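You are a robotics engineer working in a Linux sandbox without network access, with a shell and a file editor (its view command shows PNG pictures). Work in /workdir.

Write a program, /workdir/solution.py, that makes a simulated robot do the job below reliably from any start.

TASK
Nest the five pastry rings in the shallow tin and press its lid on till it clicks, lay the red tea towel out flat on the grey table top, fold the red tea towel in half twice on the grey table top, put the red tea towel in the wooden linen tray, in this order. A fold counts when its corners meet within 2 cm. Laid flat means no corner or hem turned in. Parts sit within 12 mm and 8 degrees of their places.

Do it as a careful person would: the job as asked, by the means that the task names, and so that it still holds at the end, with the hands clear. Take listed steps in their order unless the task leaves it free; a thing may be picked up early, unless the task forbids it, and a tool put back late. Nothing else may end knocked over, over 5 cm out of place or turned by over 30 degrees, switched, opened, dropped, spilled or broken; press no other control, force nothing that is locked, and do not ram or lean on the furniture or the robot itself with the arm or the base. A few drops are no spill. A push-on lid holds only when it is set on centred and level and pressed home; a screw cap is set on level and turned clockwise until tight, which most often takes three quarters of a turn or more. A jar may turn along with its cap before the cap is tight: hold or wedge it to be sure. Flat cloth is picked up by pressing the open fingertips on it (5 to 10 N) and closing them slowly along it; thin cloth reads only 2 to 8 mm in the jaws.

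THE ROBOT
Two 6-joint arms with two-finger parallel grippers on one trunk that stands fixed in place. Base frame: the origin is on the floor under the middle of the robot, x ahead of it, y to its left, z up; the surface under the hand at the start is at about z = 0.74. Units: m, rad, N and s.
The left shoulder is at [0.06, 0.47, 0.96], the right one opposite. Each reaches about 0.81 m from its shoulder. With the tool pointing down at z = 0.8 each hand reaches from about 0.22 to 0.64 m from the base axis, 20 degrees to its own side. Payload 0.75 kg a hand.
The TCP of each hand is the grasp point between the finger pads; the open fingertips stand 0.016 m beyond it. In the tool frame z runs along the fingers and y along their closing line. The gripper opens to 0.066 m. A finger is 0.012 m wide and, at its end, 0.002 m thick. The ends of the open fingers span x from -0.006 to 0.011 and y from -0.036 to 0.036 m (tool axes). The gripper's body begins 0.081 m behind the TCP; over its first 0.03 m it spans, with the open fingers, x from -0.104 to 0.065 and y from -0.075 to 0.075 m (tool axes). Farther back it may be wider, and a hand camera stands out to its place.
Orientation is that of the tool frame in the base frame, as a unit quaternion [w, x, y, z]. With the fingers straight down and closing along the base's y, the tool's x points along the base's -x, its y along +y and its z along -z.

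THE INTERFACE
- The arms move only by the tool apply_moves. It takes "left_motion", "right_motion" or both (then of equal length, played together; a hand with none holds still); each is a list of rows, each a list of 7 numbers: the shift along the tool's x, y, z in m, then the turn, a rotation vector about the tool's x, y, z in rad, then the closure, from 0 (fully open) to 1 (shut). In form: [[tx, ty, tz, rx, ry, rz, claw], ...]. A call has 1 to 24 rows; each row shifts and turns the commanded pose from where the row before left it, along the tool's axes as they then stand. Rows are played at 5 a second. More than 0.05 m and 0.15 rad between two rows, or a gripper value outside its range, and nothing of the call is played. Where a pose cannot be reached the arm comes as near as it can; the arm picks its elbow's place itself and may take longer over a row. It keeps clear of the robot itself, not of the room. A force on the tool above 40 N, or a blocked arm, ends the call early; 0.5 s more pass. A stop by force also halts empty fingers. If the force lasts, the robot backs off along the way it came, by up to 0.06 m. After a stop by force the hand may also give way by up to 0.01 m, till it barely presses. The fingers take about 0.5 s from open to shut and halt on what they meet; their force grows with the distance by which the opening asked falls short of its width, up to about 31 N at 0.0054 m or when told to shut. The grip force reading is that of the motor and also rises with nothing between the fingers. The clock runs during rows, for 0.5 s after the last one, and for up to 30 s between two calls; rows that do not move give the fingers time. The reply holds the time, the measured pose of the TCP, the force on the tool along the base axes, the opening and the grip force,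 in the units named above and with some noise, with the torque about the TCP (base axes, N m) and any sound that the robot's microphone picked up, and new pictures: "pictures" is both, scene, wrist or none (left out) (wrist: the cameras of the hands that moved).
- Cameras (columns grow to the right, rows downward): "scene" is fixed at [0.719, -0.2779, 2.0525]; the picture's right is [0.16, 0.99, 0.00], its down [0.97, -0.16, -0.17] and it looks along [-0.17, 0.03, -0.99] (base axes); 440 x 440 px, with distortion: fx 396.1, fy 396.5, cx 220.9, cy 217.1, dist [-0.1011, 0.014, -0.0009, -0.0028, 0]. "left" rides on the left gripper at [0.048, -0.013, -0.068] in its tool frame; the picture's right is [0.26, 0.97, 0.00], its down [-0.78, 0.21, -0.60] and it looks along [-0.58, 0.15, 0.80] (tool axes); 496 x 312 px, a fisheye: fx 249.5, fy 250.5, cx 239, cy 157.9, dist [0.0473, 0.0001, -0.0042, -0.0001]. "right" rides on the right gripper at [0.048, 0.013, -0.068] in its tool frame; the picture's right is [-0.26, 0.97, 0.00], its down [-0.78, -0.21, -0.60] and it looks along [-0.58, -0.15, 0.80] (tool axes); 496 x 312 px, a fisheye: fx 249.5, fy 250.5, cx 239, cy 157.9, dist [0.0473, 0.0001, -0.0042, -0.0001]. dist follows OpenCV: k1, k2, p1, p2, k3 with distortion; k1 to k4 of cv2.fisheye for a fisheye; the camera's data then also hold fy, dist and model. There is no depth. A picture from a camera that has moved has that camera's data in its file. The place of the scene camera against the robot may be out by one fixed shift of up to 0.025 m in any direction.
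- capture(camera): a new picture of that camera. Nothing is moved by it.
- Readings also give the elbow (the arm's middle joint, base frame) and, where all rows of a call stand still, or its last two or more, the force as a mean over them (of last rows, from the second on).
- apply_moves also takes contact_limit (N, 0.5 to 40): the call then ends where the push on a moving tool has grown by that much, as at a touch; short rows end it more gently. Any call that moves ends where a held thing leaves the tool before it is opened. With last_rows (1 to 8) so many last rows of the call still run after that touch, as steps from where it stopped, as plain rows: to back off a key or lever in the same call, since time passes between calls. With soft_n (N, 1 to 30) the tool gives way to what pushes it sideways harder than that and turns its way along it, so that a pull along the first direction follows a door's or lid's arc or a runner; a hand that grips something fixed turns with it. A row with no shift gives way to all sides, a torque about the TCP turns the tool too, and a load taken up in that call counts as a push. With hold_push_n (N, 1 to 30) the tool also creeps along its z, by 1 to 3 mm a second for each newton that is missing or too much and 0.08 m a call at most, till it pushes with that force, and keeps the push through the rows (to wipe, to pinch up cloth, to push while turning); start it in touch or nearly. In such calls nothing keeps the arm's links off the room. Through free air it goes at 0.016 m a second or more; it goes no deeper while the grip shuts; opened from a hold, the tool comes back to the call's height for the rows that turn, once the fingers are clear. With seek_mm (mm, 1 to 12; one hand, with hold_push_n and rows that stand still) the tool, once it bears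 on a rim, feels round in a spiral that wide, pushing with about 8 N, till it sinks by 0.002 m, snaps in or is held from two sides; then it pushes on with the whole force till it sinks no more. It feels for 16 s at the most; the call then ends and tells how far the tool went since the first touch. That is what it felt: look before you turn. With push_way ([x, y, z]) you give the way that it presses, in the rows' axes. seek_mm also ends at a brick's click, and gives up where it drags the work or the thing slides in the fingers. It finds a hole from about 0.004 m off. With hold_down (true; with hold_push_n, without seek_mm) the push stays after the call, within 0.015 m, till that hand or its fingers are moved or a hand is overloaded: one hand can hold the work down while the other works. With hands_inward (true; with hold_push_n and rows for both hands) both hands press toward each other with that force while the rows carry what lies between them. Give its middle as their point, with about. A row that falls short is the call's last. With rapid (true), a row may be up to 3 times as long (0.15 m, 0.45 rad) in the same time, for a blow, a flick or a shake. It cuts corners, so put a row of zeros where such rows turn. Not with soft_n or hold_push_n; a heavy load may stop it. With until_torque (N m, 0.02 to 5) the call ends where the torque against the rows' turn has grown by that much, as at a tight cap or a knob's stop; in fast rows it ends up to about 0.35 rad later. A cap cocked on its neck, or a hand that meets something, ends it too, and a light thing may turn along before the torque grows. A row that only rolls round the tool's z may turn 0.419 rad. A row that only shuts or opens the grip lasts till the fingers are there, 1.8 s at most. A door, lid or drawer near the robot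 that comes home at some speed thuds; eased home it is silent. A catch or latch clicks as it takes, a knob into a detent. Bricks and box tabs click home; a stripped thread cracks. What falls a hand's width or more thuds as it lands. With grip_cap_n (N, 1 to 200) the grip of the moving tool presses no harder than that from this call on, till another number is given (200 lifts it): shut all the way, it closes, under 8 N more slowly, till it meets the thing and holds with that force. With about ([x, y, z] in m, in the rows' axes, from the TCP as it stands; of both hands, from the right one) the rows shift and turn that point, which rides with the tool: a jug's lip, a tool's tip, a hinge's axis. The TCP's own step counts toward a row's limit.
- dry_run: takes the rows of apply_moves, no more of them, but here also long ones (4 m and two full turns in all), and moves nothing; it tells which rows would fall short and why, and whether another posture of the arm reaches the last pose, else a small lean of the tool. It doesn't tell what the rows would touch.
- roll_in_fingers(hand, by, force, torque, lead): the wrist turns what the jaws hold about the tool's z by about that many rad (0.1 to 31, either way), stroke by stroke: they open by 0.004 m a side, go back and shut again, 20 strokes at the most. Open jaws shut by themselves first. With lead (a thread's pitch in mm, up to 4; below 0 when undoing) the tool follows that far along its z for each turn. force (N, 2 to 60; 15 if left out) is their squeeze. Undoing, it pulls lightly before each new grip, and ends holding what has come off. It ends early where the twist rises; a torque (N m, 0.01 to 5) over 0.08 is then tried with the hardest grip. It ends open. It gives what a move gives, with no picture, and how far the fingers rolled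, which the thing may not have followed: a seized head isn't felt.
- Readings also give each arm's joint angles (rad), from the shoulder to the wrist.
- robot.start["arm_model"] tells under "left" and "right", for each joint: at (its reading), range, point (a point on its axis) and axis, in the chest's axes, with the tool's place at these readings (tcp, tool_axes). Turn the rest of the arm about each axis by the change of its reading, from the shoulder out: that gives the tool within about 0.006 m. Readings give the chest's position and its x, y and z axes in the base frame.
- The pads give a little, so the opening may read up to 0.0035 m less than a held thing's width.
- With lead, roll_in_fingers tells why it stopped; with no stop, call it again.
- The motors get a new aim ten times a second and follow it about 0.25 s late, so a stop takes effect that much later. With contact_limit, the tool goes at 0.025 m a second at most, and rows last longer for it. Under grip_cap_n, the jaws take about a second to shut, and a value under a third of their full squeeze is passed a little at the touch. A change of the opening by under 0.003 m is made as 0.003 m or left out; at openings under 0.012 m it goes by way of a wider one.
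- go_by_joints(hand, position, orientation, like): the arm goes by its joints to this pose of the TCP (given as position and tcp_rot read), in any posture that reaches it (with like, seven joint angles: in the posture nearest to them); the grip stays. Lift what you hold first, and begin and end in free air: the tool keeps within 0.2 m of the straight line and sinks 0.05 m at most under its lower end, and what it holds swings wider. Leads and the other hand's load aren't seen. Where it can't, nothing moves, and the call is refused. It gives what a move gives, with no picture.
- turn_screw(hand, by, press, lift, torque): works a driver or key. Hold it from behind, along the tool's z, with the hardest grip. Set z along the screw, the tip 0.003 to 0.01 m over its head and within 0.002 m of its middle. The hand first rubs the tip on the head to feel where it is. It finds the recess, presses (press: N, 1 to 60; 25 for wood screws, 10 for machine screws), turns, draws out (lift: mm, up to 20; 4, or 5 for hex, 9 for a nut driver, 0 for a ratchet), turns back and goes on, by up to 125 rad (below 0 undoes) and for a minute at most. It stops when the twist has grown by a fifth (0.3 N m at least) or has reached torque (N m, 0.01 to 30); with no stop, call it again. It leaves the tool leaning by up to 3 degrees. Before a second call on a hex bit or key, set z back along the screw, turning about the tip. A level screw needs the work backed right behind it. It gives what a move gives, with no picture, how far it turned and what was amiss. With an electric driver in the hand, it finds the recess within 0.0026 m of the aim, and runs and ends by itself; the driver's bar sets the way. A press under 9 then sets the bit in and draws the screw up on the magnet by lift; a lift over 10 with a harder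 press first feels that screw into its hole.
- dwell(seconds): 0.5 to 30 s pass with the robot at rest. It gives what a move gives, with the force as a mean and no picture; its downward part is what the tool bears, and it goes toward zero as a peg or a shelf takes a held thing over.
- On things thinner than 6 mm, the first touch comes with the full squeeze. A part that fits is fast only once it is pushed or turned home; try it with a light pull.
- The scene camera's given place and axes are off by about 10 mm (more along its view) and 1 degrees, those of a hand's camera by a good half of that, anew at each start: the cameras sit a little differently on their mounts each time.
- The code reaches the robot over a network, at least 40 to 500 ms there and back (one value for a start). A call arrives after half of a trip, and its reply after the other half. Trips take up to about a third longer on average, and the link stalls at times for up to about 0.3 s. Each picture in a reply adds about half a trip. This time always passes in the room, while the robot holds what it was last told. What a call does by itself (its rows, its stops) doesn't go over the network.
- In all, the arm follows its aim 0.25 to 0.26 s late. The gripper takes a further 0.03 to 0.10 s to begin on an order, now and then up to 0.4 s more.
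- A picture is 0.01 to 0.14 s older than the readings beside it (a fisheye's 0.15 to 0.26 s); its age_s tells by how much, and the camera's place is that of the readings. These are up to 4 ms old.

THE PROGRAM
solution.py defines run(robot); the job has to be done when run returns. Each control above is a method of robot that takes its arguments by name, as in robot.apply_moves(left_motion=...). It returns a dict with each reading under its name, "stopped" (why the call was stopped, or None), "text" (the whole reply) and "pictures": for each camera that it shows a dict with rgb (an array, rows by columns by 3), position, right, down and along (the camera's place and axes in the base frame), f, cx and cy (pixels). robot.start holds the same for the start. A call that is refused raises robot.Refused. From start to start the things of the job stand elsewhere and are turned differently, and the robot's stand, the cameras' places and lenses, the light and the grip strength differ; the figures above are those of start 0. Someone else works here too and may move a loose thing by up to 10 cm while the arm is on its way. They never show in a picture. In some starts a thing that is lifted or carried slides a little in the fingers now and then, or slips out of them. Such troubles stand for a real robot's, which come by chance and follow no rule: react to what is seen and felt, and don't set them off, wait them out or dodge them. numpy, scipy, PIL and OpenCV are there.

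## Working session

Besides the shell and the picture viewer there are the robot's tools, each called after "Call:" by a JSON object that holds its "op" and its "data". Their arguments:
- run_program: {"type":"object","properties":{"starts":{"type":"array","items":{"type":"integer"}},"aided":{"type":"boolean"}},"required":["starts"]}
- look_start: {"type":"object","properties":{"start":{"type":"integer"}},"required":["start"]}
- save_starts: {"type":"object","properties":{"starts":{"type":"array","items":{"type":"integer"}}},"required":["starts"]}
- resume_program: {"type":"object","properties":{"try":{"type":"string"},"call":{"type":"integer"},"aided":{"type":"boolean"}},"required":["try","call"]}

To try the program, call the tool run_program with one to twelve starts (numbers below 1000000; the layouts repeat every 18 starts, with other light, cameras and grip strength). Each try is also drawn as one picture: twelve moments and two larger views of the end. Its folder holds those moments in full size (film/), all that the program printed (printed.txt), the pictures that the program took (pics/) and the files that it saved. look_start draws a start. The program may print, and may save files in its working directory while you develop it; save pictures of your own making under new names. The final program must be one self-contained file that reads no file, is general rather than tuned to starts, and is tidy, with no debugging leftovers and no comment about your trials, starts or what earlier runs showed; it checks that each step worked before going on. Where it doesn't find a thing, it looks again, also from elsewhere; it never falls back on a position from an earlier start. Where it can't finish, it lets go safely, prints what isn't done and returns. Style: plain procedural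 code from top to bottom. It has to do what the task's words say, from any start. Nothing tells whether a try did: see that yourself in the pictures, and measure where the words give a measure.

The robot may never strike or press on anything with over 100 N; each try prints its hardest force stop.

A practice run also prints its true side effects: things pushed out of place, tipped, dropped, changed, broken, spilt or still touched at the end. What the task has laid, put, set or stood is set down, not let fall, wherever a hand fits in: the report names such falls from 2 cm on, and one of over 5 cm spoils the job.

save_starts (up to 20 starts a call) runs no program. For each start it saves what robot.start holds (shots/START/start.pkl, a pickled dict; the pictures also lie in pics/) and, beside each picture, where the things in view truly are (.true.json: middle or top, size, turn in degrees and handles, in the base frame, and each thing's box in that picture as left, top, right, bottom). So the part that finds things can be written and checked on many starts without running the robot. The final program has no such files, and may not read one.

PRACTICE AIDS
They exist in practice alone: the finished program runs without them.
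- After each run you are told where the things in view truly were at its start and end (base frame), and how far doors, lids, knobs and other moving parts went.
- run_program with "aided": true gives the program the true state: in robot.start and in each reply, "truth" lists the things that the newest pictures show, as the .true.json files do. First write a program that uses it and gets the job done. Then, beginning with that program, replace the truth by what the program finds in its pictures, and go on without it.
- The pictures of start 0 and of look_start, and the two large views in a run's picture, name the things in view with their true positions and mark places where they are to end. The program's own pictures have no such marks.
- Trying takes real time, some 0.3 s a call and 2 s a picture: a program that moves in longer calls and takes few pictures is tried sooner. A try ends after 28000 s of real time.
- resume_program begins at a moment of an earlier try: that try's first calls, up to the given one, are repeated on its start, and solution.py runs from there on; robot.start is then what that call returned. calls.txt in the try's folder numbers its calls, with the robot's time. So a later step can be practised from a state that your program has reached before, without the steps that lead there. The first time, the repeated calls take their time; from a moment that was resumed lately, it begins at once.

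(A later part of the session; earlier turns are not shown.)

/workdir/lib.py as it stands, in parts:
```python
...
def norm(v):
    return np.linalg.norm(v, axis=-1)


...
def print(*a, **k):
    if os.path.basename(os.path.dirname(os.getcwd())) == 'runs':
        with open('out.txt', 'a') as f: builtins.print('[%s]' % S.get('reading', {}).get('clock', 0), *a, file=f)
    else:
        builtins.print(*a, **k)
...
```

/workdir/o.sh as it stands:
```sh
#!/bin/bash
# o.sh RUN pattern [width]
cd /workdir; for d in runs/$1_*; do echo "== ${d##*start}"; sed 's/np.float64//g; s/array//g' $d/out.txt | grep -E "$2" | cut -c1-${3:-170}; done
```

Call:
{"op": "run_program", "data": {"starts": [36,37,38,40,41,43,44,45,46,47,48,51], "aided": true}}

```text
start 36: the program ran to its end; ended at 332 s after 181 calls; force stops 1, the hardest at 42 N; side effects: linen tray was pushed out of place; gingham is still touched; picture: runs/121_start36/film.png
truly, at the start (base frame, m): shallow tin middle [0.339, 0.064, 0.759], turned 12.0 degrees; purple pastry ring middle [0.43, 0.159, 0.767], turned 83.0 degrees; blue pastry ring middle [0.223, 0.054, 0.767], turned -85.0 degrees; green pastry ring middle [0.226, 0.109, 0.767], turned 100.0 degrees; yellow pastry ring middle [0.298, 0.187, 0.767], turned 65.0 degrees; red pastry ring middle [0.439, 0.094, 0.767], turned 114.0 degrees; deep tin lid middle [0.594, 0.084, 0.772], turned 84.0 degrees; red tea towel middle [0.387, -0.171, 0.757], its own corners [[0.265, -0.097, 0.77], [0.3, -0.291, 0.741], [0.528, -0.259, 0.755], [0.511, -0.104, 0.741]], 25% lying open; grey table top top [0.548, -0.173, 0.74], turned -90.0 degrees; linen tray top [0.399, -0.49, 0.746], turned -100.0 degrees; pastry board middle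 [0.311, 0.111, 0.746], turned -85.0 degrees; wooden linen tray middle [0.399, -0.49, 0.757], turned -100.0 degrees; wooden coaster middle [0.548, 0.128, 0.744], turned -83.0 degrees
truly, at the end (base frame, m): shallow tin middle [0.339, 0.064, 0.759], turned 12.0 degrees; purple pastry ring middle [0.43, 0.159, 0.767], turned 83.0 degrees; blue pastry ring middle [0.223, 0.054, 0.767], turned -85.0 degrees; green pastry ring middle [0.226, 0.109, 0.767], turned 100.0 degrees; yellow pastry ring middle [0.298, 0.187, 0.767], turned 65.0 degrees; red pastry ring middle [0.439, 0.094, 0.767], turned 114.0 degrees; deep tin lid middle [0.594, 0.084, 0.772], turned 84.0 degrees; red tea towel middle [0.47, -0.209, 0.744], its own corners [[0.253, -0.072, 0.779], [0.274, -0.334, 0.778], [0.715, -0.388, 0.744], [0.718, -0.036, 0.741]], 94% lying open; grey table top top [0.548, -0.173, 0.74], turned -90.0 degrees; linen tray top [0.392, -0.587, 0.746], turned -95.0 degrees; pastry board middle [0.311, 0.111, 0.746], turned -85.0 degrees; wooden linen tray middle [0.392, -0.587, 0.757], turned -95.0 degrees; wooden coaster middle [0.548, 0.128, 0.744], turned -83.0 degrees

start 37: the program ran to its end; ended at 331 s after 184 calls; force stops 0; side effects: linen tray was pushed out of place; gingham is still touched; picture: runs/121_start37/film.png
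truly, at the start (base frame, m): shallow tin middle [0.378, 0.142, 0.759], turned -90.0 degrees; purple pastry ring middle [0.481, 0.174, 0.767], turned -34.0 degrees; blue pastry ring middle [0.491, 0.275, 0.767], turned 20.0 degrees; green pastry ring middle [0.259, 0.188, 0.767], turned 95.0 degrees; yellow pastry ring middle [0.355, 0.245, 0.767], turned -156.0 degrees; red pastry ring middle [0.512, 0.09, 0.762], turned 91.0 degrees; deep tin lid middle [0.641, 0.168, 0.773], turned 68.0 degrees; red tea towel middle [0.437, -0.121, 0.757], its own corners [[0.315, -0.047, 0.77], [0.35, -0.241, 0.741], [0.578, -0.209, 0.755], [0.561, -0.054, 0.741]], 25% lying open; grey table top top [0.598, -0.123, 0.74], turned -90.0 degrees; linen tray top [0.438, -0.451, 0.746], turned -74.0 degrees; pastry board middle [0.378, 0.187, 0.746], turned -90.0 degrees; wooden linen tray middle [0.438, -0.451, 0.757], turned -74.0 degrees
truly, at the end (base frame, m): shallow tin middle [0.378, 0.142, 0.759], turned -90.0 degrees; purple pastry ring middle [0.481, 0.174, 0.767], turned -34.0 degrees; blue pastry ring middle [0.491, 0.275, 0.767], turned 20.0 degrees; green pastry ring middle [0.259, 0.188, 0.767], turned 95.0 degrees; yellow pastry ring middle [0.355, 0.245, 0.767], turned -156.0 degrees; red pastry ring middle [0.512, 0.095, 0.762], turned 85.0 degrees; deep tin lid middle [0.641, 0.168, 0.773], turned 68.0 degrees; red tea towel middle [0.434, -0.127, 0.745], its own corners [[0.511, 0.024, 0.766], [0.518, -0.267, 0.755], [0.554, -0.304, 0.741], [0.559, 0.045, 0.741]], 52% lying open; grey table top top [0.598, -0.123, 0.74], turned -90.0 degrees; linen tray top [0.448, -0.512, 0.746], turned -77.0 degrees; wooden coaster middle [0.585, 0.177, 0.744], turned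 -87.0 degrees; pastry board middle [0.378, 0.187, 0.746], turned -90.0 degrees; wooden linen tray middle [0.448, -0.512, 0.757], turned -77.0 degrees; candle leaflet middle [0.887, 0.107, 0.873], turned -90.0 degrees; icing leaflet middle [0.887, -0.353, 0.873], turned -90.0 degrees; blue washing tub middle [0.618, 0.392, 0.772], turned -90.0 degrees

start 38: the program ran to its end; ended at 237 s after 124 calls; force stops 1, the hardest at 46 N; side effects: linen tray was pushed out of place; picture: runs/121_start38/film.png
truly, at the start (base frame, m): shallow tin middle [0.259, 0.143, 0.759], turned 101.0 degrees; purple pastry ring middle [0.431, 0.162, 0.767], turned -24.0 degrees; blue pastry ring middle [0.413, 0.212, 0.767], turned 146.0 degrees; green pastry ring middle [0.266, 0.226, 0.767], turned 68.0 degrees; yellow pastry ring middle [0.345, 0.186, 0.767], turned -91.0 degrees; red pastry ring middle [0.366, 0.052, 0.767], turned 147.0 degrees; deep tin lid middle [0.546, 0.066, 0.773], turned -76.0 degrees; red tea towel middle [0.387, -0.171, 0.757], its own corners [[0.265, -0.097, 0.77], [0.3, -0.291, 0.741], [0.528, -0.259, 0.755], [0.511, -0.104, 0.741]], 25% lying open; grey table top top [0.548, -0.173, 0.74], turned -90.0 degrees; linen tray top [0.385, -0.451, 0.746], turned -92.0 degrees; pastry board middle [0.339, 0.131, 0.746], turned -91.0 degrees; wooden coaster middle [0.554, 0.122, 0.744], turned -100.0 degrees; wooden linen tray middle [0.385, -0.451, 0.757], turned -92.0 degrees; blue washing tub middle [0.568, 0.342, 0.772], turned -90.0 degrees
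truly, at the end (base frame, m): shallow tin middle [0.259, 0.143, 0.759], turned 101.0 degrees; purple pastry ring middle [0.431, 0.162, 0.767], turned -24.0 degrees; blue pastry ring middle [0.413, 0.212, 0.767], turned 146.0 degrees; green pastry ring middle [0.266, 0.226, 0.767], turned 68.0 degrees; yellow pastry ring middle [0.345, 0.186, 0.767], turned -91.0 degrees; red pastry ring middle [0.366, 0.052, 0.767], turned 147.0 degrees; deep tin lid middle [0.546, 0.066, 0.773], turned -76.0 degrees; red tea towel middle [0.47, -0.172, 0.742], its own corners [[0.247, 0.002, 0.741], [0.262, -0.309, 0.741], [0.713, -0.349, 0.741], [0.714, 0.002, 0.741]], 95% lying open; grey table top top [0.548, -0.173, 0.74], turned -90.0 degrees; linen tray top [0.385, -0.534, 0.746], turned -90.0 degrees; pastry board middle [0.339, 0.131, 0.746], turned -91.0 degrees; wooden linen tray middle [0.385, -0.534, 0.757], turned -90.0 degrees; wooden coaster middle [0.554, 0.122, 0.744], turned -100.0 degrees

start 40: the program ran to its end; ended at 331 s after 190 calls; force stops 0; side effects: linen tray was pushed out of place; picture: runs/121_start40/film.png
truly, at the start (base frame, m): shallow tin middle [0.366, 0.131, 0.759], turned -87.0 degrees; purple pastry ring middle [0.309, 0.199, 0.767], turned -61.0 degrees; blue pastry ring middle [0.534, 0.192, 0.756], turned -86.0 degrees; green pastry ring middle [0.241, 0.251, 0.767], turned 44.0 degrees; yellow pastry ring middle [0.401, 0.253, 0.767], turned -49.0 degrees; red pastry ring middle [0.449, 0.093, 0.767], turned -174.0 degrees; deep tin lid middle [0.62, 0.172, 0.775], turned 9.0 degrees; red tea towel middle [0.437, -0.121, 0.757], its own corners [[0.315, -0.047, 0.77], [0.35, -0.241, 0.741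], [0.578, -0.209, 0.755], [0.561, -0.054, 0.741]], 25% lying open; grey table top top [0.598, -0.123, 0.74], turned -90.0 degrees; linen tray top [0.462, -0.46, 0.746], turned -82.0 degrees
truly, at the end (base frame, m): shallow tin middle [0.366, 0.131, 0.759], turned -87.0 degrees; blue pastry ring middle [0.534, 0.192, 0.756], turned -86.0 degrees; yellow pastry ring middle [0.401, 0.253, 0.767], turned -49.0 degrees; red pastry ring middle [0.449, 0.093, 0.767], turned -174.0 degrees; deep tin lid middle [0.62, 0.172, 0.775], turned 9.0 degrees; red tea towel middle [0.425, -0.129, 0.742], its own corners [[0.544, 0.038, 0.757], [0.542, -0.289, 0.749], [0.543, -0.306, 0.743], [0.545, 0.047, 0.741]], 52% lying open; grey table top top [0.598, -0.123, 0.74], turned -90.0 degrees; linen tray top [0.468, -0.511, 0.746], turned -84.0 degrees; wooden coaster middle [0.612, 0.156, 0.744], turned -58.0 degrees; wooden linen tray middle [0.468, -0.511, 0.757], turned -84.0 degrees; pastry board middle [0.364, 0.176, 0.746], turned -87.0 degrees; icing leaflet middle [0.887, -0.353, 0.873], turned -90.0 degrees; candle leaflet middle [0.887, 0.107, 0.873], turned -90.0 degrees; blue washing tub middle [0.644, 0.381, 0.772], turned -88.0 degrees

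start 41: the program ran to its end; ended at 327 s after 191 calls; force stops 0; side effects: linen tray was pushed out of place; picture: runs/121_start41/film.png
truly, at the start (base frame, m): shallow tin middle [0.338, 0.166, 0.759], turned -108.0 degrees; purple pastry ring middle [0.456, 0.371, 0.752], turned 179.0 degrees; blue pastry ring middle [0.243, 0.141, 0.761], turned 46.0 degrees; green pastry ring middle [0.257, 0.271, 0.767], turned -37.0 degrees; yellow pastry ring middle [0.371, 0.332, 0.767], turned -79.0 degrees; red pastry ring middle [0.486, 0.227, 0.767], turned -75.0 degrees; deep tin lid middle [0.625, 0.229, 0.771], turned 159.0 degrees; red tea towel middle [0.437, -0.071, 0.757], its own corners [[0.315, 0.003, 0.77], [0.35, -0.191, 0.741], [0.578, -0.159, 0.755], [0.561, -0.004, 0.741]], 25% lying open; grey table top top [0.598, -0.073, 0.74], turned -90.0 degrees; linen tray top [0.438, -0.357, 0.746], turned -74.0 degrees; pastry board middle [0.376, 0.244, 0.746], turned -92.0 degrees; wooden coaster middle [0.585, 0.176, 0.744], turned -92.0 degrees; wooden linen tray middle [0.438, -0.357, 0.757], turned -74.0 degrees; blue washing tub middle [0.618, 0.442, 0.772], turned -90.0 degrees
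truly, at the end (base frame, m): shallow tin middle [0.338, 0.166, 0.759], turned -108.0 degrees; purple pastry ring middle [0.456, 0.371, 0.752], turned 179.0 degrees; blue pastry ring middle [0.243, 0.141, 0.761], turned 46.0 degrees; green pastry ring middle [0.257, 0.271, 0.767], turned -37.0 degrees; yellow pastry ring middle [0.371, 0.332, 0.767], turned -79.0 degrees; red pastry ring middle [0.486, 0.227, 0.767], turned -75.0 degrees; deep tin lid middle [0.625, 0.229, 0.771], turned 159.0 degrees; red tea towel middle [0.415, -0.095, 0.742], its own corners [[0.535, 0.063, 0.761], [0.535, -0.26, 0.75], [0.534, -0.271, 0.741], [0.53, 0.083, 0.741]], 52% lying open; grey table top top [0.598, -0.073, 0.74], turned -90.0 degrees; linen tray top [0.457, -0.491, 0.746], turned -78.0 degrees; wooden coaster middle [0.585, 0.176, 0.744], turned -92.0 degrees; pastry board middle [0.376, 0.244, 0.746], turned -92.0 degrees; wooden linen tray middle [0.457, -0.491, 0.757], turned -78.0 degrees; icing leaflet middle [0.887, -0.303, 0.873], turned -90.0 degrees; candle leaflet middle [0.887, 0.157, 0.873], turned -90.0 degrees; blue washing tub middle [0.618, 0.442, 0.772], turned -90.0 degrees

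start 43: the program ran to its end; ended at 327 s after 181 calls; force stops 0; side effects: linen tray was pushed out of place; picture: runs/121_start43/film.png
truly, at the start (base frame, m): shallow tin middle [0.401, 0.094, 0.759], turned -3.0 degrees; purple pastry ring middle [0.465, 0.269, 0.767], turned 14.0 degrees; blue pastry ring middle [0.29, 0.167, 0.767], turned -96.0 degrees; green pastry ring middle [0.25, 0.262, 0.767], turned -18.0 degrees; yellow pastry ring middle [0.323, 0.269, 0.767], turned -131.0 degrees; red pastry ring middle [0.487, 0.156, 0.767], turned 73.0 degrees; deep tin lid middle [0.595, 0.187, 0.775], turned 37.0 degrees; red tea towel middle [0.437, -0.121, 0.757], its own corners [[0.315, -0.047, 0.77], [0.35, -0.241, 0.741], [0.578, -0.209, 0.755], [0.561, -0.054, 0.741]], 25% lying open; grey table top top [0.598, -0.123, 0.74], turned -90.0 degrees; linen tray top [0.422, -0.475, 0.746], turned -81.0 degrees; pastry board middle [0.378, 0.187, 0.746], turned -90.0 degrees; wooden linen tray middle [0.422, -0.475, 0.757], turned -81.0 degrees; wooden coaster middle [0.614, 0.172, 0.744], turned -68.0 degrees
truly, at the end (base frame, m): shallow tin middle [0.401, 0.094, 0.759], turned -3.0 degrees; purple pastry ring middle [0.465, 0.269, 0.767], turned 14.0 degrees; blue pastry ring middle [0.29, 0.167, 0.767], turned -96.0 degrees; green pastry ring middle [0.25, 0.262, 0.767], turned -18.0 degrees; yellow pastry ring middle [0.323, 0.269, 0.767], turned -131.0 degrees; red pastry ring middle [0.487, 0.156, 0.767], turned 73.0 degrees; deep tin lid middle [0.595, 0.187, 0.775], turned 37.0 degrees; red tea towel middle [0.426, -0.149, 0.742], its own corners [[0.554, 0.021, 0.752], [0.543, -0.311, 0.759], [0.534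, -0.33, 0.745], [0.548, 0.022, 0.741]], 52% lying open; grey table top top [0.598, -0.123, 0.74], turned -90.0 degrees; linen tray top [0.431, -0.543, 0.746], turned -83.0 degrees; pastry board middle [0.378, 0.187, 0.746], turned -90.0 degrees; wooden coaster middle [0.614, 0.172, 0.744], turned -68.0 degrees; wooden linen tray middle [0.431, -0.543, 0.757], turned -83.0 degrees; icing leaflet middle [0.887, -0.353, 0.873], turned -90.0 degrees; candle leaflet middle [0.887, 0.107, 0.873], turned -90.0 degrees; blue washing tub middle [0.632, 0.391, 0.772], turned -90.0 degrees

start 44: the program ran to its end; ended at 331 s after 161 calls; force stops 0; side effects: linen tray was pushed out of place; gingham is still touched; picture: runs/121_start44/film.png
truly, at the start (base frame, m): shallow tin middle [0.366, 0.179, 0.759], turned -88.0 degrees; purple pastry ring middle [0.493, 0.307, 0.767], turned 92.0 degrees; blue pastry ring middle [0.278, 0.152, 0.767], turned 23.0 degrees; green pastry ring middle [0.437, 0.336, 0.762], turned 56.0 degrees; yellow pastry ring middle [0.27, 0.272, 0.767], turned -86.0 degrees; red pastry ring middle [0.499, 0.171, 0.767], turned -44.0 degrees; deep tin lid middle [0.632, 0.175, 0.773], turned -2.0 degrees; red tea towel middle [0.437, -0.071, 0.757], its own corners [[0.315, 0.003, 0.77], [0.35, -0.191, 0.741], [0.578, -0.159, 0.755], [0.561, -0.004, 0.741]], 25% lying open; grey table top top [0.598, -0.073, 0.74], turned -90.0 degrees; linen tray top [0.421, -0.427, 0.746], turned -108.0 degrees; pastry board middle [0.364, 0.224, 0.746], turned -88.0 degrees; wooden coaster middle [0.572, 0.179, 0.744], turned -100.0 degrees
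truly, at the end (base frame, m): shallow tin middle [0.366, 0.179, 0.759], turned -88.0 degrees; purple pastry ring middle [0.493, 0.307, 0.767], turned 92.0 degrees; blue pastry ring middle [0.278, 0.152, 0.767], turned 23.0 degrees; green pastry ring middle [0.437, 0.336, 0.762], turned 56.0 degrees; yellow pastry ring middle [0.27, 0.272, 0.767], turned -86.0 degrees; red pastry ring middle [0.499, 0.171, 0.767], turned -44.0 degrees; deep tin lid middle [0.632, 0.175, 0.773], turned -2.0 degrees; red tea towel middle [0.407, -0.079, 0.744], its own corners [[0.488, 0.064, 0.778], [0.5, -0.213, 0.749], [0.532, -0.254, 0.741], [0.524, 0.098, 0.741]], 51% lying open; grey table top top [0.598, -0.073, 0.74], turned -90.0 degrees; linen tray top [0.408, -0.501, 0.746], turned -104.0 degrees; wooden coaster middle [0.572, 0.179, 0.744], turned -100.0 degrees; pastry board middle [0.364, 0.224, 0.746], turned -88.0 degrees; wooden linen tray middle [0.408, -0.501, 0.757], turned -104.0 degrees; icing leaflet middle [0.887, -0.303, 0.873], turned -90.0 degrees; blue washing tub middle [0.64, 0.438, 0.772], turned -89.0 degrees; candle leaflet middle [0.887, 0.157, 0.873], turned -90.0 degrees

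start 45: the program ran to its end; ended at 333 s after 179 calls; force stops 0; side effects: gingham is still touched; picture: runs/121_start45/film.png
truly, at the start (base frame, m): shallow tin middle [0.371, 0.085, 0.757], turned -116.0 degrees; purple pastry ring middle [0.408, 0.191, 0.767], turned 13.0 degrees; blue pastry ring middle [0.28, 0.094, 0.767], turned -166.0 degrees; green pastry ring middle [0.308, 0.259, 0.767], turned -14.0 degrees; yellow pastry ring middle [0.332, 0.179, 0.767], turned -163.0 degrees; red pastry ring middle [0.502, 0.132, 0.767], turned 20.0 degrees; deep tin lid middle [0.632, 0.151, 0.772], turned -173.0 degrees; red tea towel middle [0.437, -0.121, 0.757], its own corners [[0.315, -0.047, 0.77], [0.35, -0.241, 0.741], [0.578, -0.209, 0.755], [0.561, -0.054, 0.741]], 25% lying open; grey table top top [0.598, -0.123, 0.74], turned -90.0 degrees; linen tray top [0.411, -0.522, 0.746], turned -81.0 degrees; wooden linen tray middle [0.411, -0.522, 0.757], turned -81.0 degrees; pastry board middle [0.378, 0.187, 0.746], turned -90.0 degrees
truly, at the end (base frame, m): shallow tin middle [0.371, 0.085, 0.757], turned -116.0 degrees; purple pastry ring middle [0.408, 0.191, 0.767], turned 13.0 degrees; blue pastry ring middle [0.28, 0.094, 0.767], turned -166.0 degrees; green pastry ring middle [0.308, 0.259, 0.767], turned -14.0 degrees; yellow pastry ring middle [0.332, 0.179, 0.767], turned -163.0 degrees; red pastry ring middle [0.502, 0.132, 0.767], turned 20.0 degrees; deep tin lid middle [0.632, 0.151, 0.772], turned -173.0 degrees; red tea towel middle [0.32, -0.182, 0.802], its own corners [[0.214, -0.009, 0.945], [0.198, -0.276, 0.94], [0.519, -0.376, 0.741], [0.534, -0.025, 0.741]], 68% lying open; grey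 table top top [0.598, -0.123, 0.74], turned -90.0 degrees; linen tray top [0.416, -0.546, 0.746], turned -81.0 degrees; pastry board middle [0.378, 0.187, 0.746], turned -90.0 degrees; wooden linen tray middle [0.416, -0.546, 0.757], turned -81.0 degrees

start 46: the program ran to its end; ended at 319 s after 188 calls; force stops 0; side effects: linen tray was pushed out of place; picture: runs/121_start46/film.png
truly, at the start (base frame, m): shallow tin middle [0.297, 0.083, 0.757], turned -64.0 degrees; purple pastry ring middle [0.306, 0.219, 0.767], turned -155.0 degrees; blue pastry ring middle [0.301, 0.168, 0.767], turned -133.0 degrees; green pastry ring middle [0.281, 0.278, 0.767], turned -109.0 degrees; yellow pastry ring middle [0.389, 0.269, 0.767], turned 112.0 degrees; red pastry ring middle [0.476, 0.136, 0.767], turned -92.0 degrees; deep tin lid middle [0.636, 0.139, 0.773], turned -176.0 degrees; red tea towel middle [0.437, -0.121, 0.757], its own corners [[0.315, -0.048, 0.77], [0.35, -0.241, 0.741], [0.578, -0.209, 0.755], [0.561, -0.054, 0.741]], 25% lying open; grey table top top [0.598, -0.123, 0.74], turned -90.0 degrees; linen tray top [0.455, -0.428, 0.746], turned -114.0 degrees; pastry board middle [0.382, 0.183, 0.746], turned -92.0 degrees; wooden linen tray middle [0.455, -0.428, 0.757], turned -114.0 degrees
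truly, at the end (base frame, m): shallow tin middle [0.297, 0.083, 0.757], turned -64.0 degrees; purple pastry ring middle [0.306, 0.219, 0.767], turned -155.0 degrees; blue pastry ring middle [0.301, 0.168, 0.767], turned -133.0 degrees; green pastry ring middle [0.281, 0.278, 0.767], turned -109.0 degrees; yellow pastry ring middle [0.389, 0.269, 0.767], turned 112.0 degrees; red pastry ring middle [0.476, 0.136, 0.767], turned -92.0 degrees; deep tin lid middle [0.636, 0.139, 0.773], turned -176.0 degrees; red tea towel middle [0.443, -0.168, 0.742], its own corners [[0.563, -0.001, 0.755], [0.564, -0.336, 0.755], [0.567, -0.337, 0.741], [0.549, 0.015, 0.741]], 51% lying open; grey table top top [0.598, -0.123, 0.74], turned -90.0 degrees; linen tray top [0.433, -0.564, 0.746], turned -102.0 degrees; pastry board middle [0.382, 0.183, 0.746], turned -92.0 degrees; wooden coaster middle [0.61, 0.193, 0.744], turned -71.0 degrees; wooden linen tray middle [0.433, -0.564, 0.757], turned -102.0 degrees; icing leaflet middle [0.887, -0.353, 0.873], turned -90.0 degrees; candle leaflet middle [0.887, 0.107, 0.873], turned -90.0 degrees; blue washing tub middle [0.645, 0.383, 0.772], turned -92.0 degrees

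start 47: the program ran to its end; ended at 332 s after 188 calls; force stops 0; side effects: none; picture: runs/121_start47/film.png
truly, at the start (base frame, m): shallow tin middle [0.332, 0.1, 0.759], turned 13.0 degrees; purple pastry ring middle [0.261, 0.174, 0.767], turned -63.0 degrees; blue pastry ring middle [0.249, 0.092, 0.767], turned -169.0 degrees; green pastry ring middle [0.375, 0.183, 0.767], turned -49.0 degrees; yellow pastry ring middle [0.377, 0.275, 0.762], turned -71.0 degrees; red pastry ring middle [0.484, 0.217, 0.767], turned 163.0 degrees; deep tin lid middle [0.629, 0.218, 0.771], turned -122.0 degrees; red tea towel middle [0.437, -0.121, 0.757], its own corners [[0.315, -0.047, 0.77], [0.35, -0.241, 0.741], [0.578, -0.209, 0.755], [0.561, -0.054, 0.741]], 25% lying open; grey table top top [0.598, -0.123, 0.74], turned -90.0 degrees; linen tray top [0.441, -0.479, 0.746], turned -88.0 degrees; pastry board middle [0.363, 0.165, 0.746], turned -92.0 degrees; wooden linen tray middle [0.441, -0.479, 0.757], turned -88.0 degrees; wooden coaster middle [0.583, 0.167, 0.744], turned -92.0 degrees
truly, at the end (base frame, m): shallow tin middle [0.332, 0.1, 0.759], turned 13.0 degrees; purple pastry ring middle [0.261, 0.174, 0.767], turned -63.0 degrees; blue pastry ring middle [0.249, 0.092, 0.767], turned -169.0 degrees; green pastry ring middle [0.375, 0.183, 0.767], turned -49.0 degrees; yellow pastry ring middle [0.377, 0.275, 0.762], turned -71.0 degrees; red pastry ring middle [0.484, 0.217, 0.767], turned 163.0 degrees; deep tin lid middle [0.629, 0.218, 0.771], turned -122.0 degrees; red tea towel middle [0.416, -0.149, 0.742], its own corners [[0.551, 0.022, 0.748], [0.514, -0.298, 0.763], [0.526, -0.329, 0.741], [0.536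, 0.024, 0.741]], 52% lying open; grey table top top [0.598, -0.123, 0.74], turned -90.0 degrees; linen tray top [0.443, -0.506, 0.746], turned -89.0 degrees; wooden coaster middle [0.583, 0.167, 0.744], turned -92.0 degrees; wooden linen tray middle [0.443, -0.506, 0.757], turned -89.0 degrees; pastry board middle [0.363, 0.165, 0.746], turned -92.0 degrees; candle leaflet middle [0.887, 0.107, 0.873], turned -90.0 degrees; blue washing tub middle [0.651, 0.38, 0.772], turned -91.0 degrees; icing leaflet middle [0.887, -0.353, 0.873], turned -90.0 degrees

start 48: the program ran to its end; ended at 330 s after 172 calls; force stops 0; side effects: gingham is still touched; picture: runs/121_start48/film.png
truly, at the start (base frame, m): shallow tin middle [0.381, 0.109, 0.759], turned 143.0 degrees; purple pastry ring middle [0.295, 0.259, 0.767], turned -95.0 degrees; blue pastry ring middle [0.294, 0.105, 0.767], turned 61.0 degrees; green pastry ring middle [0.239, 0.279, 0.763], turned -2.0 degrees; yellow pastry ring middle [0.378, 0.242, 0.767], turned 103.0 degrees; red pastry ring middle [0.262, 0.198, 0.767], turned 162.0 degrees; deep tin lid middle [0.567, 0.167, 0.775], turned -17.0 degrees; red tea towel middle [0.437, -0.121, 0.757], its own corners [[0.315, -0.047, 0.77], [0.35, -0.241, 0.741], [0.578, -0.209, 0.755], [0.561, -0.054, 0.741]], 25% lying open; grey table top top [0.598, -0.123, 0.74], turned -90.0 degrees; linen tray top [0.424, -0.471, 0.746], turned -84.0 degrees; pastry board middle [0.357, 0.174, 0.746], turned -94.0 degrees; wooden linen tray middle [0.424, -0.471, 0.757], turned -84.0 degrees; wooden coaster middle [0.59, 0.167, 0.744], turned -114.0 degrees
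truly, at the end (base frame, m): shallow tin middle [0.381, 0.109, 0.759], turned 143.0 degrees; purple pastry ring middle [0.295, 0.259, 0.767], turned -95.0 degrees; blue pastry ring middle [0.294, 0.105, 0.767], turned 61.0 degrees; green pastry ring middle [0.239, 0.279, 0.763], turned -2.0 degrees; red pastry ring middle [0.262, 0.198, 0.767], turned 162.0 degrees; deep tin lid middle [0.567, 0.167, 0.775], turned -17.0 degrees; red tea towel middle [0.427, -0.137, 0.745], its own corners [[0.504, 0.017, 0.78], [0.514, -0.273, 0.751], [0.542, -0.316, 0.744], [0.552, 0.036, 0.741]], 51% lying open; grey table top top [0.598, -0.123, 0.74], turned -90.0 degrees; linen tray top [0.43, -0.521, 0.746], turned -85.0 degrees; wooden coaster middle [0.59, 0.167, 0.744], turned -114.0 degrees; pastry board middle [0.357, 0.174, 0.746], turned -94.0 degrees; wooden linen tray middle [0.43, -0.521, 0.757], turned -85.0 degrees; icing leaflet middle [0.887, -0.353, 0.873], turned -90.0 degrees; candle leaflet middle [0.887, 0.107, 0.873], turned -90.0 degrees; blue washing tub middle [0.605, 0.388, 0.772], turned -92.0 degrees

start 51: the program ran to its end; ended at 330 s after 191 calls; force stops 0; side effects: linen tray was pushed out of place; gingham is still touched; picture: runs/121_start51/film.png
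truly, at the start (base frame, m): shallow tin middle [0.456, 0.101, 0.759], turned 179.0 degrees; purple pastry ring middle [0.363, 0.207, 0.767], turned -46.0 degrees; blue pastry ring middle [0.27, 0.276, 0.767], turned -2.0 degrees; green pastry ring middle [0.26, 0.215, 0.767], turned 21.0 degrees; yellow pastry ring middle [0.406, 0.297, 0.763], turned -48.0 degrees; red pastry ring middle [0.496, 0.221, 0.767], turned -50.0 degrees; deep tin lid middle [0.637, 0.161, 0.772], turned -2.0 degrees; red tea towel middle [0.437, -0.121, 0.757], its own corners [[0.315, -0.047, 0.77], [0.35, -0.241, 0.741], [0.578, -0.209, 0.755], [0.561, -0.054, 0.741]], 25% lying open; grey table top top [0.598, -0.123, 0.74], turned -90.0 degrees; linen tray top [0.446, -0.436, 0.746], turned -113.0 degrees; wooden linen tray middle [0.446, -0.436, 0.757], turned -113.0 degrees
truly, at the end (base frame, m): shallow tin middle [0.456, 0.101, 0.759], turned 179.0 degrees; purple pastry ring middle [0.363, 0.207, 0.767], turned -46.0 degrees; blue pastry ring middle [0.27, 0.276, 0.767], turned -2.0 degrees; green pastry ring middle [0.26, 0.215, 0.767], turned 21.0 degrees; yellow pastry ring middle [0.406, 0.297, 0.763], turned -48.0 degrees; red pastry ring middle [0.496, 0.221, 0.767], turned -50.0 degrees; deep tin lid middle [0.637, 0.161, 0.772], turned -2.0 degrees; red tea towel middle [0.431, -0.156, 0.742], its own corners [[0.539, 0.004, 0.759], [0.544, -0.304, 0.745], [0.562, -0.327, 0.741], [0.55, 0.024, 0.741]], 52% lying open; grey table top top [0.598, -0.123, 0.74], turned -90.0 degrees; pastry board middle [0.378, 0.187, 0.746], turned -90.0 degrees; wooden linen tray middle [0.431, -0.549, 0.757], turned -105.0 degrees; icing leaflet middle [0.887, -0.353, 0.873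], turned -90.0 degrees; candle leaflet middle [0.887, 0.107, 0.873], turned -90.0 degrees; birthday cake middle [0.783, -0.123, 0.544], turned -90.0 degrees; blue washing tub middle [0.633, 0.384, 0.772], turned -91.0 degrees; blue letter candle middle [0.743, 0.199, 0.544], turned -90.0 degrees
```

```bash
cd /workdir; for v in 0 1 2 3; do grep -H "THROW $v" runs/121*/out.txt | sed 's/runs.121_start//; s/.out.txt:/ /; s/THROW //' ; done
```

```text
36 [111.5] 0 far 580 landed C,D [141, 139] laid C,D [506, 505] CD 351 z [745, 742] open 0.97
36 [176.4] 0 far 580 landed C,D [140, 147] laid C,D [506, 509] CD 353 z [745, 741] open 0.98
37 [157.5] 0 far 641 landed C,D [143, 135] laid C,D [517, 508] CD 354 z [741, 741] open 0.98
37 [261.8] 0 far 636 landed C,D [146, 142] laid C,D [499, 475] CD 352 z [741, 741] open 0.94
38 [147.4] 0 far 610 landed C,D [131, 127] laid C,D [503, 500] CD 352 z [741, 741] open 0.97
40 [113.8] 0 far 637 landed C,D [141, 141] laid C,D [510, 507] CD 352 z [745, 741] open 0.97
40 [179.2] 0 far 637 landed C,D [136, 139] laid C,D [509, 509] CD 353 z [743, 741] open 0.98
41 [160.1] 0 far 647 landed C,D [138, 131] laid C,D [515, 508] CD 354 z [741, 741] open 0.98
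43 [128.0] 0 far 627 landed C,D [142, 150] laid C,D [508, 511] CD 351 z [744, 741] open 0.97
43 [233.6] 0 far 626 landed C,D [138, 158] laid C,D [493, 502] CD 352 z [743, 744] open 0.97
44 [118.8] 0 far 649 landed C,D [128, 135] laid C,D [501, 503] CD 350 z [741, 741] open 0.97
44 [189.1] 0 far 649 landed C,D [142, 133] laid C,D [500, 502] CD 352 z [741, 741] open 0.96
45 [164.2] 0 far 623 landed C,D [102, 110] laid C,D [482, 490] CD 351 z [741, 741] open 0.92
46 [141.4] 0 far 615 landed C,D [138, 141] laid C,D [506, 511] CD 351 z [745, 741] open 0.97
47 [128.2] 0 far 639 landed C,D [138, 137] laid C,D [501, 500] CD 351 z [744, 741] open 0.97
47 [238.1] 0 far 631 landed C,D [132, 154] laid C,D [490, 490] CD 352 z [741, 744] open 0.96
48 [121.0] 0 far 636 landed C,D [137, 140] laid C,D [510, 511] CD 350 z [747, 745] open 0.97
48 [188.5] 0 far 636 landed C,D [136, 150] laid C,D [513, 510] CD 353 z [743, 741] open 0.98
51 [126.3] 0 far 635 landed C,D [142, 145] laid C,D [510, 507] CD 352 z [741, 741] open 0.97
51 [229.8] 0 far 636 landed C,D [69, 88] laid C,D [471, 489] CD 351 z [741, 741] open 0.93
36 [127.7] 1 far 580 landed C,D [144, 144] laid C,D [509, 509] CD 350 z [744, 741] open 0.97
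36 [244.6] 1 far 580 landed C,D [115, 145] laid C,D [476, 502] CD 352 z [744, 741] open 0.94
37 [110.0] 1 far 641 landed C,D [132, 144] laid C,D [514, 511] CD 353 z [741, 743] open 0.98
37 [173.2] 1 far 641 landed C,D [128, 150] laid C,D [519, 506] CD 351 z [741, 741] open 0.99
38 [163.4] 1 far 610 landed C,D [73, 117] laid C,D [465, 502] CD 348 z [741, 741] open 0.94
40 [130.0] 1 far 637 landed C,D [132, 102] laid C,D [509, 507] CD 352 z [745, 741] open 0.97
40 [241.7] 1 far 636 landed C,D [119, 129] laid C,D [495, 504] CD 352 z [743, 741] open 0.96
41 [111.7] 1 far 647 landed C,D [126, 131] laid C,D [500, 499] CD 351 z [741, 742] open 0.96
41 [176.0] 1 far 647 landed C,D [132, 131] laid C,D [511, 509] CD 353 z [741, 741] open 0.97
43 [144.7] 1 far 627 landed C,D [143, 127] laid C,D [508, 488] CD 305 z [742, 755] open 0.93
44 [136.3] 1 far 649 landed C,D [59, 141] laid C,D [500, 503] CD 350 z [741, 741] open 0.96
44 [253.8] 1 far 636 landed C,D [120, 134] laid C,D [497, 497] CD 352 z [741, 741] open 0.95
45 [115.0] 1 far 623 landed C,D [145, 146] laid C,D [513, 510] CD 352 z [745, 744] open 0.97
45 [180.5] 1 far 623 landed C,D [115, 119] laid C,D [494, 501] CD 351 z [741, 741] open 0.94
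46 [157.1] 1 far 615 landed C,D [145, 153] laid C,D [515, 515] CD 353 z [741, 741] open 0.98
47 [146.3] 1 far 639 landed C,D [61, 94] laid C,D [372, 385] CD 318 z [744, 741] open 0.74
47 [253.9] 1 far 631 landed C,D [141, 143] laid C,D [493, 491] CD 351 z [741, 745] open 0.96
48 [138.3] 1 far 636 landed C,D [140, 141] laid C,D [512, 509] CD 352 z [745, 741] open 0.98
48 [254.6] 1 far 636 landed C,D [131, 144] laid C,D [506, 510] CD 353 z [744, 741] open 0.97
51 [142.3] 1 far 635 landed C,D [115, 149] laid C,D [505, 509] CD 352 z [741, 741] open 0.97
51 [245.7] 1 far 636 landed C,D [137, 140] laid C,D [500, 502] CD 353 z [741, 741] open 0.96
36 [144.1] 2 far 580 landed C,D [123, 128] laid C,D [488, 493] CD 351 z [743, 741] open 0.94
36 [260.6] 2 far 580 landed C,D [97, 145] laid C,D [464, 505] CD 353 z [744, 741] open 0.94
37 [125.9] 2 far 641 landed C,D [118, 131] laid C,D [510, 510] CD 352 z [741, 743] open 0.97
37 [230.5] 2 far 636 landed C,D [118, 95] laid C,D [499, 469] CD 352 z [741, 741] open 0.93
38 [114.3] 2 far 610 landed C,D [69, 110] laid C,D [465, 496] CD 351 z [746, 743] open 0.94
38 [179.8] 2 far 610 landed C,D [113, 121] laid C,D [501, 499] CD 352 z [741, 741] open 0.96
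40 [146.5] 2 far 637 landed C,D [118, 132] laid C,D [504, 509] CD 353 z [745, 741] open 0.97
41 [127.9] 2 far 647 landed C,D [121, 121] laid C,D [498, 502] CD 352 z [741, 741] open 0.96
41 [233.5] 2 far 636 landed C,D [133, 122] laid C,D [504, 497] CD 352 z [741, 741] open 0.96
43 [161.1] 2 far 627 landed C,D [130, 150] laid C,D [508, 513] CD 351 z [743, 742] open 0.99
44 [154.2] 2 far 649 landed C,D [106, 113] laid C,D [493, 504] CD 350 z [741, 741] open 0.96
45 [131.3] 2 far 623 landed C,D [83, 99] laid C,D [463, 479] CD 348 z [743, 743] open 0.89
45 [253.7] 2 far 616 landed C,D [94, 120] laid C,D [474, 501] CD 352 z [741, 741] open 0.94
46 [110.1] 2 far 615 landed C,D [128, 132] laid C,D [498, 502] CD 350 z [746, 744] open 0.96
46 [172.8] 2 far 615 landed C,D [130, 135] laid C,D [500, 505] CD 351 z [741, 741] open 0.96
47 [162.8] 2 far 639 landed C,D [108, 129] laid C,D [498, 518] CD 351 z [743, 745] open 0.96
48 [155.0] 2 far 636 landed C,D [120, 132] laid C,D [510, 512] CD 352 z [745, 741] open 0.97
51 [158.2] 2 far 635 landed C,D [105, 89] laid C,D [496, 489] CD 352 z [741, 741] open 0.94
36 [160.4] 3 far 570 landed C,D [154, 147] laid C,D [510, 502] CD 351 z [746, 741] open 0.97
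36 [276.6] 3 far 570 landed C,D [124, 156] laid C,D [499, 505] CD 352 z [744, 741] open 0.98
37 [141.7] 3 far 641 landed C,D [144, 144] laid C,D [515, 506] CD 352 z [741, 743] open 0.98
37 [246.2] 3 far 636 landed C,D [137, 129] laid C,D [501, 472] CD 353 z [741, 741] open 0.93
38 [130.8] 3 far 600 landed C,D [126, 134] laid C,D [501, 495] CD 351 z [741, 741] open 0.96
40 [163.0] 3 far 637 landed C,D [138, 138] laid C,D [511, 509] CD 352 z [743, 741] open 0.98
41 [143.8] 3 far 647 landed C,D [144, 141] laid C,D [510, 507] CD 353 z [741, 741] open 0.97
43 [111.4] 3 far 617 landed C,D [149, 152] laid C,D [509, 509] CD 352 z [745, 742] open 0.97
43 [177.6] 3 far 617 landed C,D [151, 158] laid C,D [513, 515] CD 344 z [743, 742] open 0.98
44 [171.7] 3 far 649 landed C,D [123, 137] laid C,D [502, 503] CD 351 z [741, 741] open 0.96
45 [147.8] 3 far 608 landed C,D [155, 157] laid C,D [513, 509] CD 354 z [741, 741] open 0.99
45 [269.9] 3 far 606 landed C,D [132, 162] laid C,D [491, 506] CD 352 z [741, 741] open 0.96
46 [125.7] 3 far 615 landed C,D [160, 165] laid C,D [516, 510] CD 352 z [746, 741] open 0.98
46 [228.7] 3 far 606 landed C,D [153, 163] laid C,D [503, 509] CD 352 z [741, 741] open 0.95
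47 [111.9] 3 far 624 landed C,D [88, 53] laid C,D [461, 428] CD 352 z [745, 742] open 0.86
47 [179.3] 3 far 624 landed C,D [131, 150] laid C,D [513, 523] CD 352 z [741, 746] open 0.97
48 [171.8] 3 far 626 landed C,D [143, 141] laid C,D [508, 508] CD 352 z [744, 741] open 0.97
51 [110.5] 3 far 625 landed C,D [145, 152] laid C,D [508, 508] CD 353 z [741, 742] open 0.97
51 [173.9] 3 far 625 landed C,D [148, 155] laid C,D [509, 505] CD 352 z [741, 741] open 0.97
```

```bash
cd /workdir && python3 - <<'E'
import glob,re,numpy as np
for d in sorted(glob.glob('runs/121*')):
    out=open(d+'/out.txt').read()
    rows=re.findall(r'\] (pinned|opened|stroked|drawn out|RELEASED) towel (\[\[.*?\]\])',out)
    s=''
    for k,(t,c) in enumerate(rows):
        c=np.array(eval(c)); m=lambda v:(v*1000).round().astype(int).tolist()
        s+=' | %s B %s'%(t[:4],m(c[1]))
        if t.startswith('REL'): print(d[-2:],s,'A',m(c[0]),'AB %d'%(1000*np.linalg.norm(c[0]-c[1]))); s=''
E
./o.sh 121 'ROLL|FOLD1|far corner|left off|short|Trouble' 150
```

```text
36  | pinn B [254, -342, 750] | open B [243, -354, 754] | stro B [246, -349, 748] | draw B [232, -363, 746] | RELE B [226, -363, 746] A [228, -31, 745] AB 332
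36  | pinn B [250, -344, 751] | open B [243, -353, 748] | stro B [245, -353, 747] | draw B [228, -367, 747] | RELE B [218, -367, 748] A [210, -34, 741] AB 333
37  | pinn B [281, -261, 741] | open B [265, -280, 741] | stro B [274, -272, 741] | draw B [255, -288, 741] | RELE B [250, -284, 741] A [239, 59, 743] AB 343
37  | pinn B [275, -258, 743] | open B [249, -283, 741] | stro B [254, -271, 741] | draw B [235, -287, 741] | RELE B [226, -284, 741] A [228, 54, 741] AB 338
38  | pinn B [246, -309, 740] | open B [236, -318, 741] | stro B [237, -321, 741] | draw B [220, -340, 741] | RELE B [215, -341, 741] A [202, 2, 741] AB 343
40  | pinn B [273, -275, 749] | open B [258, -293, 749] | stro B [266, -287, 748] | draw B [246, -299, 749] | RELE B [244, -297, 749] A [233, 40, 741] AB 337
40  | pinn B [275, -271, 761] | open B [252, -302, 745] | stro B [265, -300, 741] | draw B [238, -312, 741] | RELE B [235, -306, 747] A [224, 36, 741] AB 342
41  | pinn B [285, -237, 749] | open B [276, -251, 747] | stro B [280, -244, 750] | draw B [261, -262, 749] | RELE B [256, -257, 750] A [243, 81, 741] AB 338
41  | pinn B [277, -236, 755] | open B [255, -262, 746] | stro B [260, -255, 740] | draw B [235, -279, 740] | RELE B [236, -274, 748] A [221, 68, 741] AB 342
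43  | pinn B [281, -294, 742] | open B [265, -308, 741] | stro B [275, -306, 741] | draw B [253, -322, 741] | RELE B [253, -322, 741] A [243, 20, 741] AB 342
43  | pinn B [271, -293, 744] | open B [247, -321, 741] | stro B [252, -318, 741] | draw B [227, -325, 741] | RELE B [225, -324, 741] A [223, 19, 741] AB 343
44  | pinn B [285, -240, 741] | open B [283, -253, 743] | stro B [285, -256, 741] | draw B [251, -268, 741] | RELE B [251, -268, 741] A [237, 67, 741] AB 335
44  | pinn B [278, -245, 745] | open B [255, -269, 741] | stro B [259, -263, 741] | draw B [242, -277, 741] | RELE B [221, -265, 741] A [217, 72, 741] AB 337
45  | pinn B [285, -304, 744] | open B [278, -318, 741] | stro B [290, -308, 741] | draw B [271, -316, 741] | RELE B [259, -315, 741] A [232, 16, 741] AB 332
45  | pinn B [277, -304, 742] | open B [273, -312, 741] | stro B [276, -315, 741] | draw B [261, -313, 741] | RELE B [256, -309, 741] A [228, 11, 741] AB 321
46  | pinn B [288, -300, 744] | open B [270, -314, 741] | stro B [266, -331, 741] | draw B [243, -335, 741] | RELE B [238, -330, 741] A [240, 22, 741] AB 352
46  | pinn B [274, -298, 740] | open B [262, -306, 745] | stro B [260, -291, 741] | draw B [236, -321, 741] | RELE B [236, -321, 741] A [225, 19, 741] AB 340
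47  | pinn B [290, -291, 741] | open B [288, -297, 741] | stro B [287, -292, 741] | draw B [269, -310, 740] | RELE B [271, -309, 741] A [268, 29, 741] AB 338
47  | pinn B [273, -287, 742] | open B [252, -314, 741] | stro B [255, -311, 741] | draw B [236, -331, 741] | RELE B [228, -323, 741] A [214, 20, 741] AB 343
48  | pinn B [269, -290, 741] | open B [262, -303, 741] | stro B [273, -293, 741] | draw B [241, -321, 740] | RELE B [238, -312, 741] A [237, 31, 741] AB 343
48  | pinn B [272, -277, 741] | open B [245, -307, 741] | stro B [237, -310, 741] | draw B [224, -312, 743] | RELE B [223, -306, 741] A [231, 35, 741] AB 341
51  | pinn B [279, -292, 741] | open B [273, -299, 741] | stro B [281, -296, 741] | draw B [262, -315, 740] | RELE B [258, -310, 741] A [243, 40, 741] AB 350
51  | pinn B [276, -282, 742] | open B [251, -317, 741] | stro B [265, -308, 740] | draw B [237, -316, 741] | RELE B [233, -314, 741] A [223, 32, 741] AB 346
== 36
[181.8] a move fell short: stopped in row 3 (right hand): the force on the tool passed its limit at 42 N (the readings are from after the stop); the c
[289.2] ROLL {'left': 5, 'right': 5}
== 37
[276.7] ROLL {'left': 20, 'right': 20}
[325.4] far corner left 0.138 [564, 39, 743] [4, -6, 0]
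[325.4] far corner right 0.041 [549, -312, 743] [9, -7, 0]
== 38
[226.3] a move fell short: stopped in row 6 (right hand): the held thing left the tool; the commanded pose is now the measured one
[227.9] a move fell short: stopped in row 6 (right hand): the force on the tool passed its limit at 46 N (the readings are from after the stop); the c
    raise Trouble('a place is out of reach')
<run_path>.Trouble: a place is out of reach
== 40
[258.6] ROLL {'left': 5, 'right': 5}
[305.4] far corner left 0.026 [543, 57, 743] [-6, 20, 0]
[305.4] far corner right 0.031 [548, -300, 743] [6, 13, 0]
[316.5] left off A-D [0, -9, 16] B-C [-37, 41, 24] C [549, -302, 743] D [543, 50, 741] top 0.774 open 0.53 spread 352
    pairs('FOLD1'); mark('fold 1'); S['tag'] = 'after 1'  # dev
== 41
[249.7] ROLL {'left': 20, 'right': 20}
[300.2] far corner left 0.055 [537, 80, 743] [-9, 14, 0]
[300.2] far corner right 0.042 [540, -275, 743] [-2, 4, 0]
[310.3] left off A-D [5, -20, 20] B-C [-35, 40, 21] C [536, -270, 741] D [530, 83, 741] top 0.769 open 0.52 spread 353
[322.7] FOLD1 A-D [5, -20, 20] B-C [1, 11, 9] C [534, -271, 741] D [530, 83, 741] top 0.761 open 0.52 spread 354
== 43
[248.0] ROLL {'left': 20, 'right': 20}
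[297.1] far corner left 0.100 [553, 32, 743] [3, 11, 0]
[297.1] far corner right 0.043 [549, -316, 743] [9, 1, 0]
[308.4] left off A-D [6, -1, 11] B-C [-24, 50, 3] C [536, -329, 743] D [547, 25, 741] top 0.767 open 0.51 spread 354
[323.3] FOLD1 A-D [6, -1, 11] B-C [9, 19, 14] C [534, -330, 745] D [548, 22, 741] top 0.759 open 0.52 spread 352
== 44
[271.1] ROLL {'left': 5, 'right': 5}
[326.3] far corner left 0.031 [531, 98, 743] [-10, 20, 0]
[326.3] far corner right 0.046 [539, -258, 743] [-3, 11, 0]
== 45
[284.8] ROLL {'left': 20, 'right': 20}
== 46
[244.4] ROLL {'left': 5, 'right': 5}
[292.1] far corner left 0.032 [550, 15, 743] [1, -1, 0]
[292.1] far corner right 0.038 [560, -336, 743] [17, -5, 0]
[301.3] left off A-D [15, -16, 14] B-C [-39, 37, 14] C [566, -337, 741] D [547, 16, 741] top 0.783 open 0.51 spread 354
[315.1] FOLD1 A-D [14, -16, 14] B-C [-3, 1, 14] C [567, -337, 741] D [549, 15, 741] top 0.759 open 0.51 spread 352
== 47
[138.4] a move fell short: ['row 3 (row 3: the arm is stretched; short by 0.006 m and 0.017 rad)']
[265.5] ROLL {'left': 20, 'right': 20}
[315.9] far corner left 0.076 [537, 33, 743] [-19, 16, 0]
[315.9] far corner right 0.046 [536, -319, 743] [-1, 17, 0]
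[319.6] a move fell short: ["row 4 (row 4: the arm can't take that pose from this posture; short by 0.006 m and 0.087 rad)"]
[326.2] left off A-D [15, -2, 7] B-C [-23, 43, 10] C [530, -316, 741] D [527, 37, 741] top 0.772 open 0.52 spread 353
== 48
[271.3] ROLL {'left': 5, 'right': 5}
[309.2] a move fell short: stopped in row 6 (right hand): the held thing left the tool; the commanded pose is now the measured one
[325.6] far corner left 0.029 [551, 42, 743] [-5, 8, 0]
[325.6] far corner right 0.037 [544, -313, 743] [7, 10, 0]
== 51
[261.8] ROLL {'left': 20, 'right': 20}
[291.1] a move fell short: ["row 1 (row 1: the arm would meet the robot's body; short by 0.001 m and 0.052 rad)"]
[311.9] far corner left 0.036 [551, 17, 743] [4, 8, 0]
[311.9] far corner right 0.045 [548, -334, 743] [12, -4, 0]
[321.7] left off A-D [-11, -21, 18] B-C [-40, 41, 17] C [556, -329, 741] D [550, 24, 741] top 0.767 open 0.51 spread 353
```

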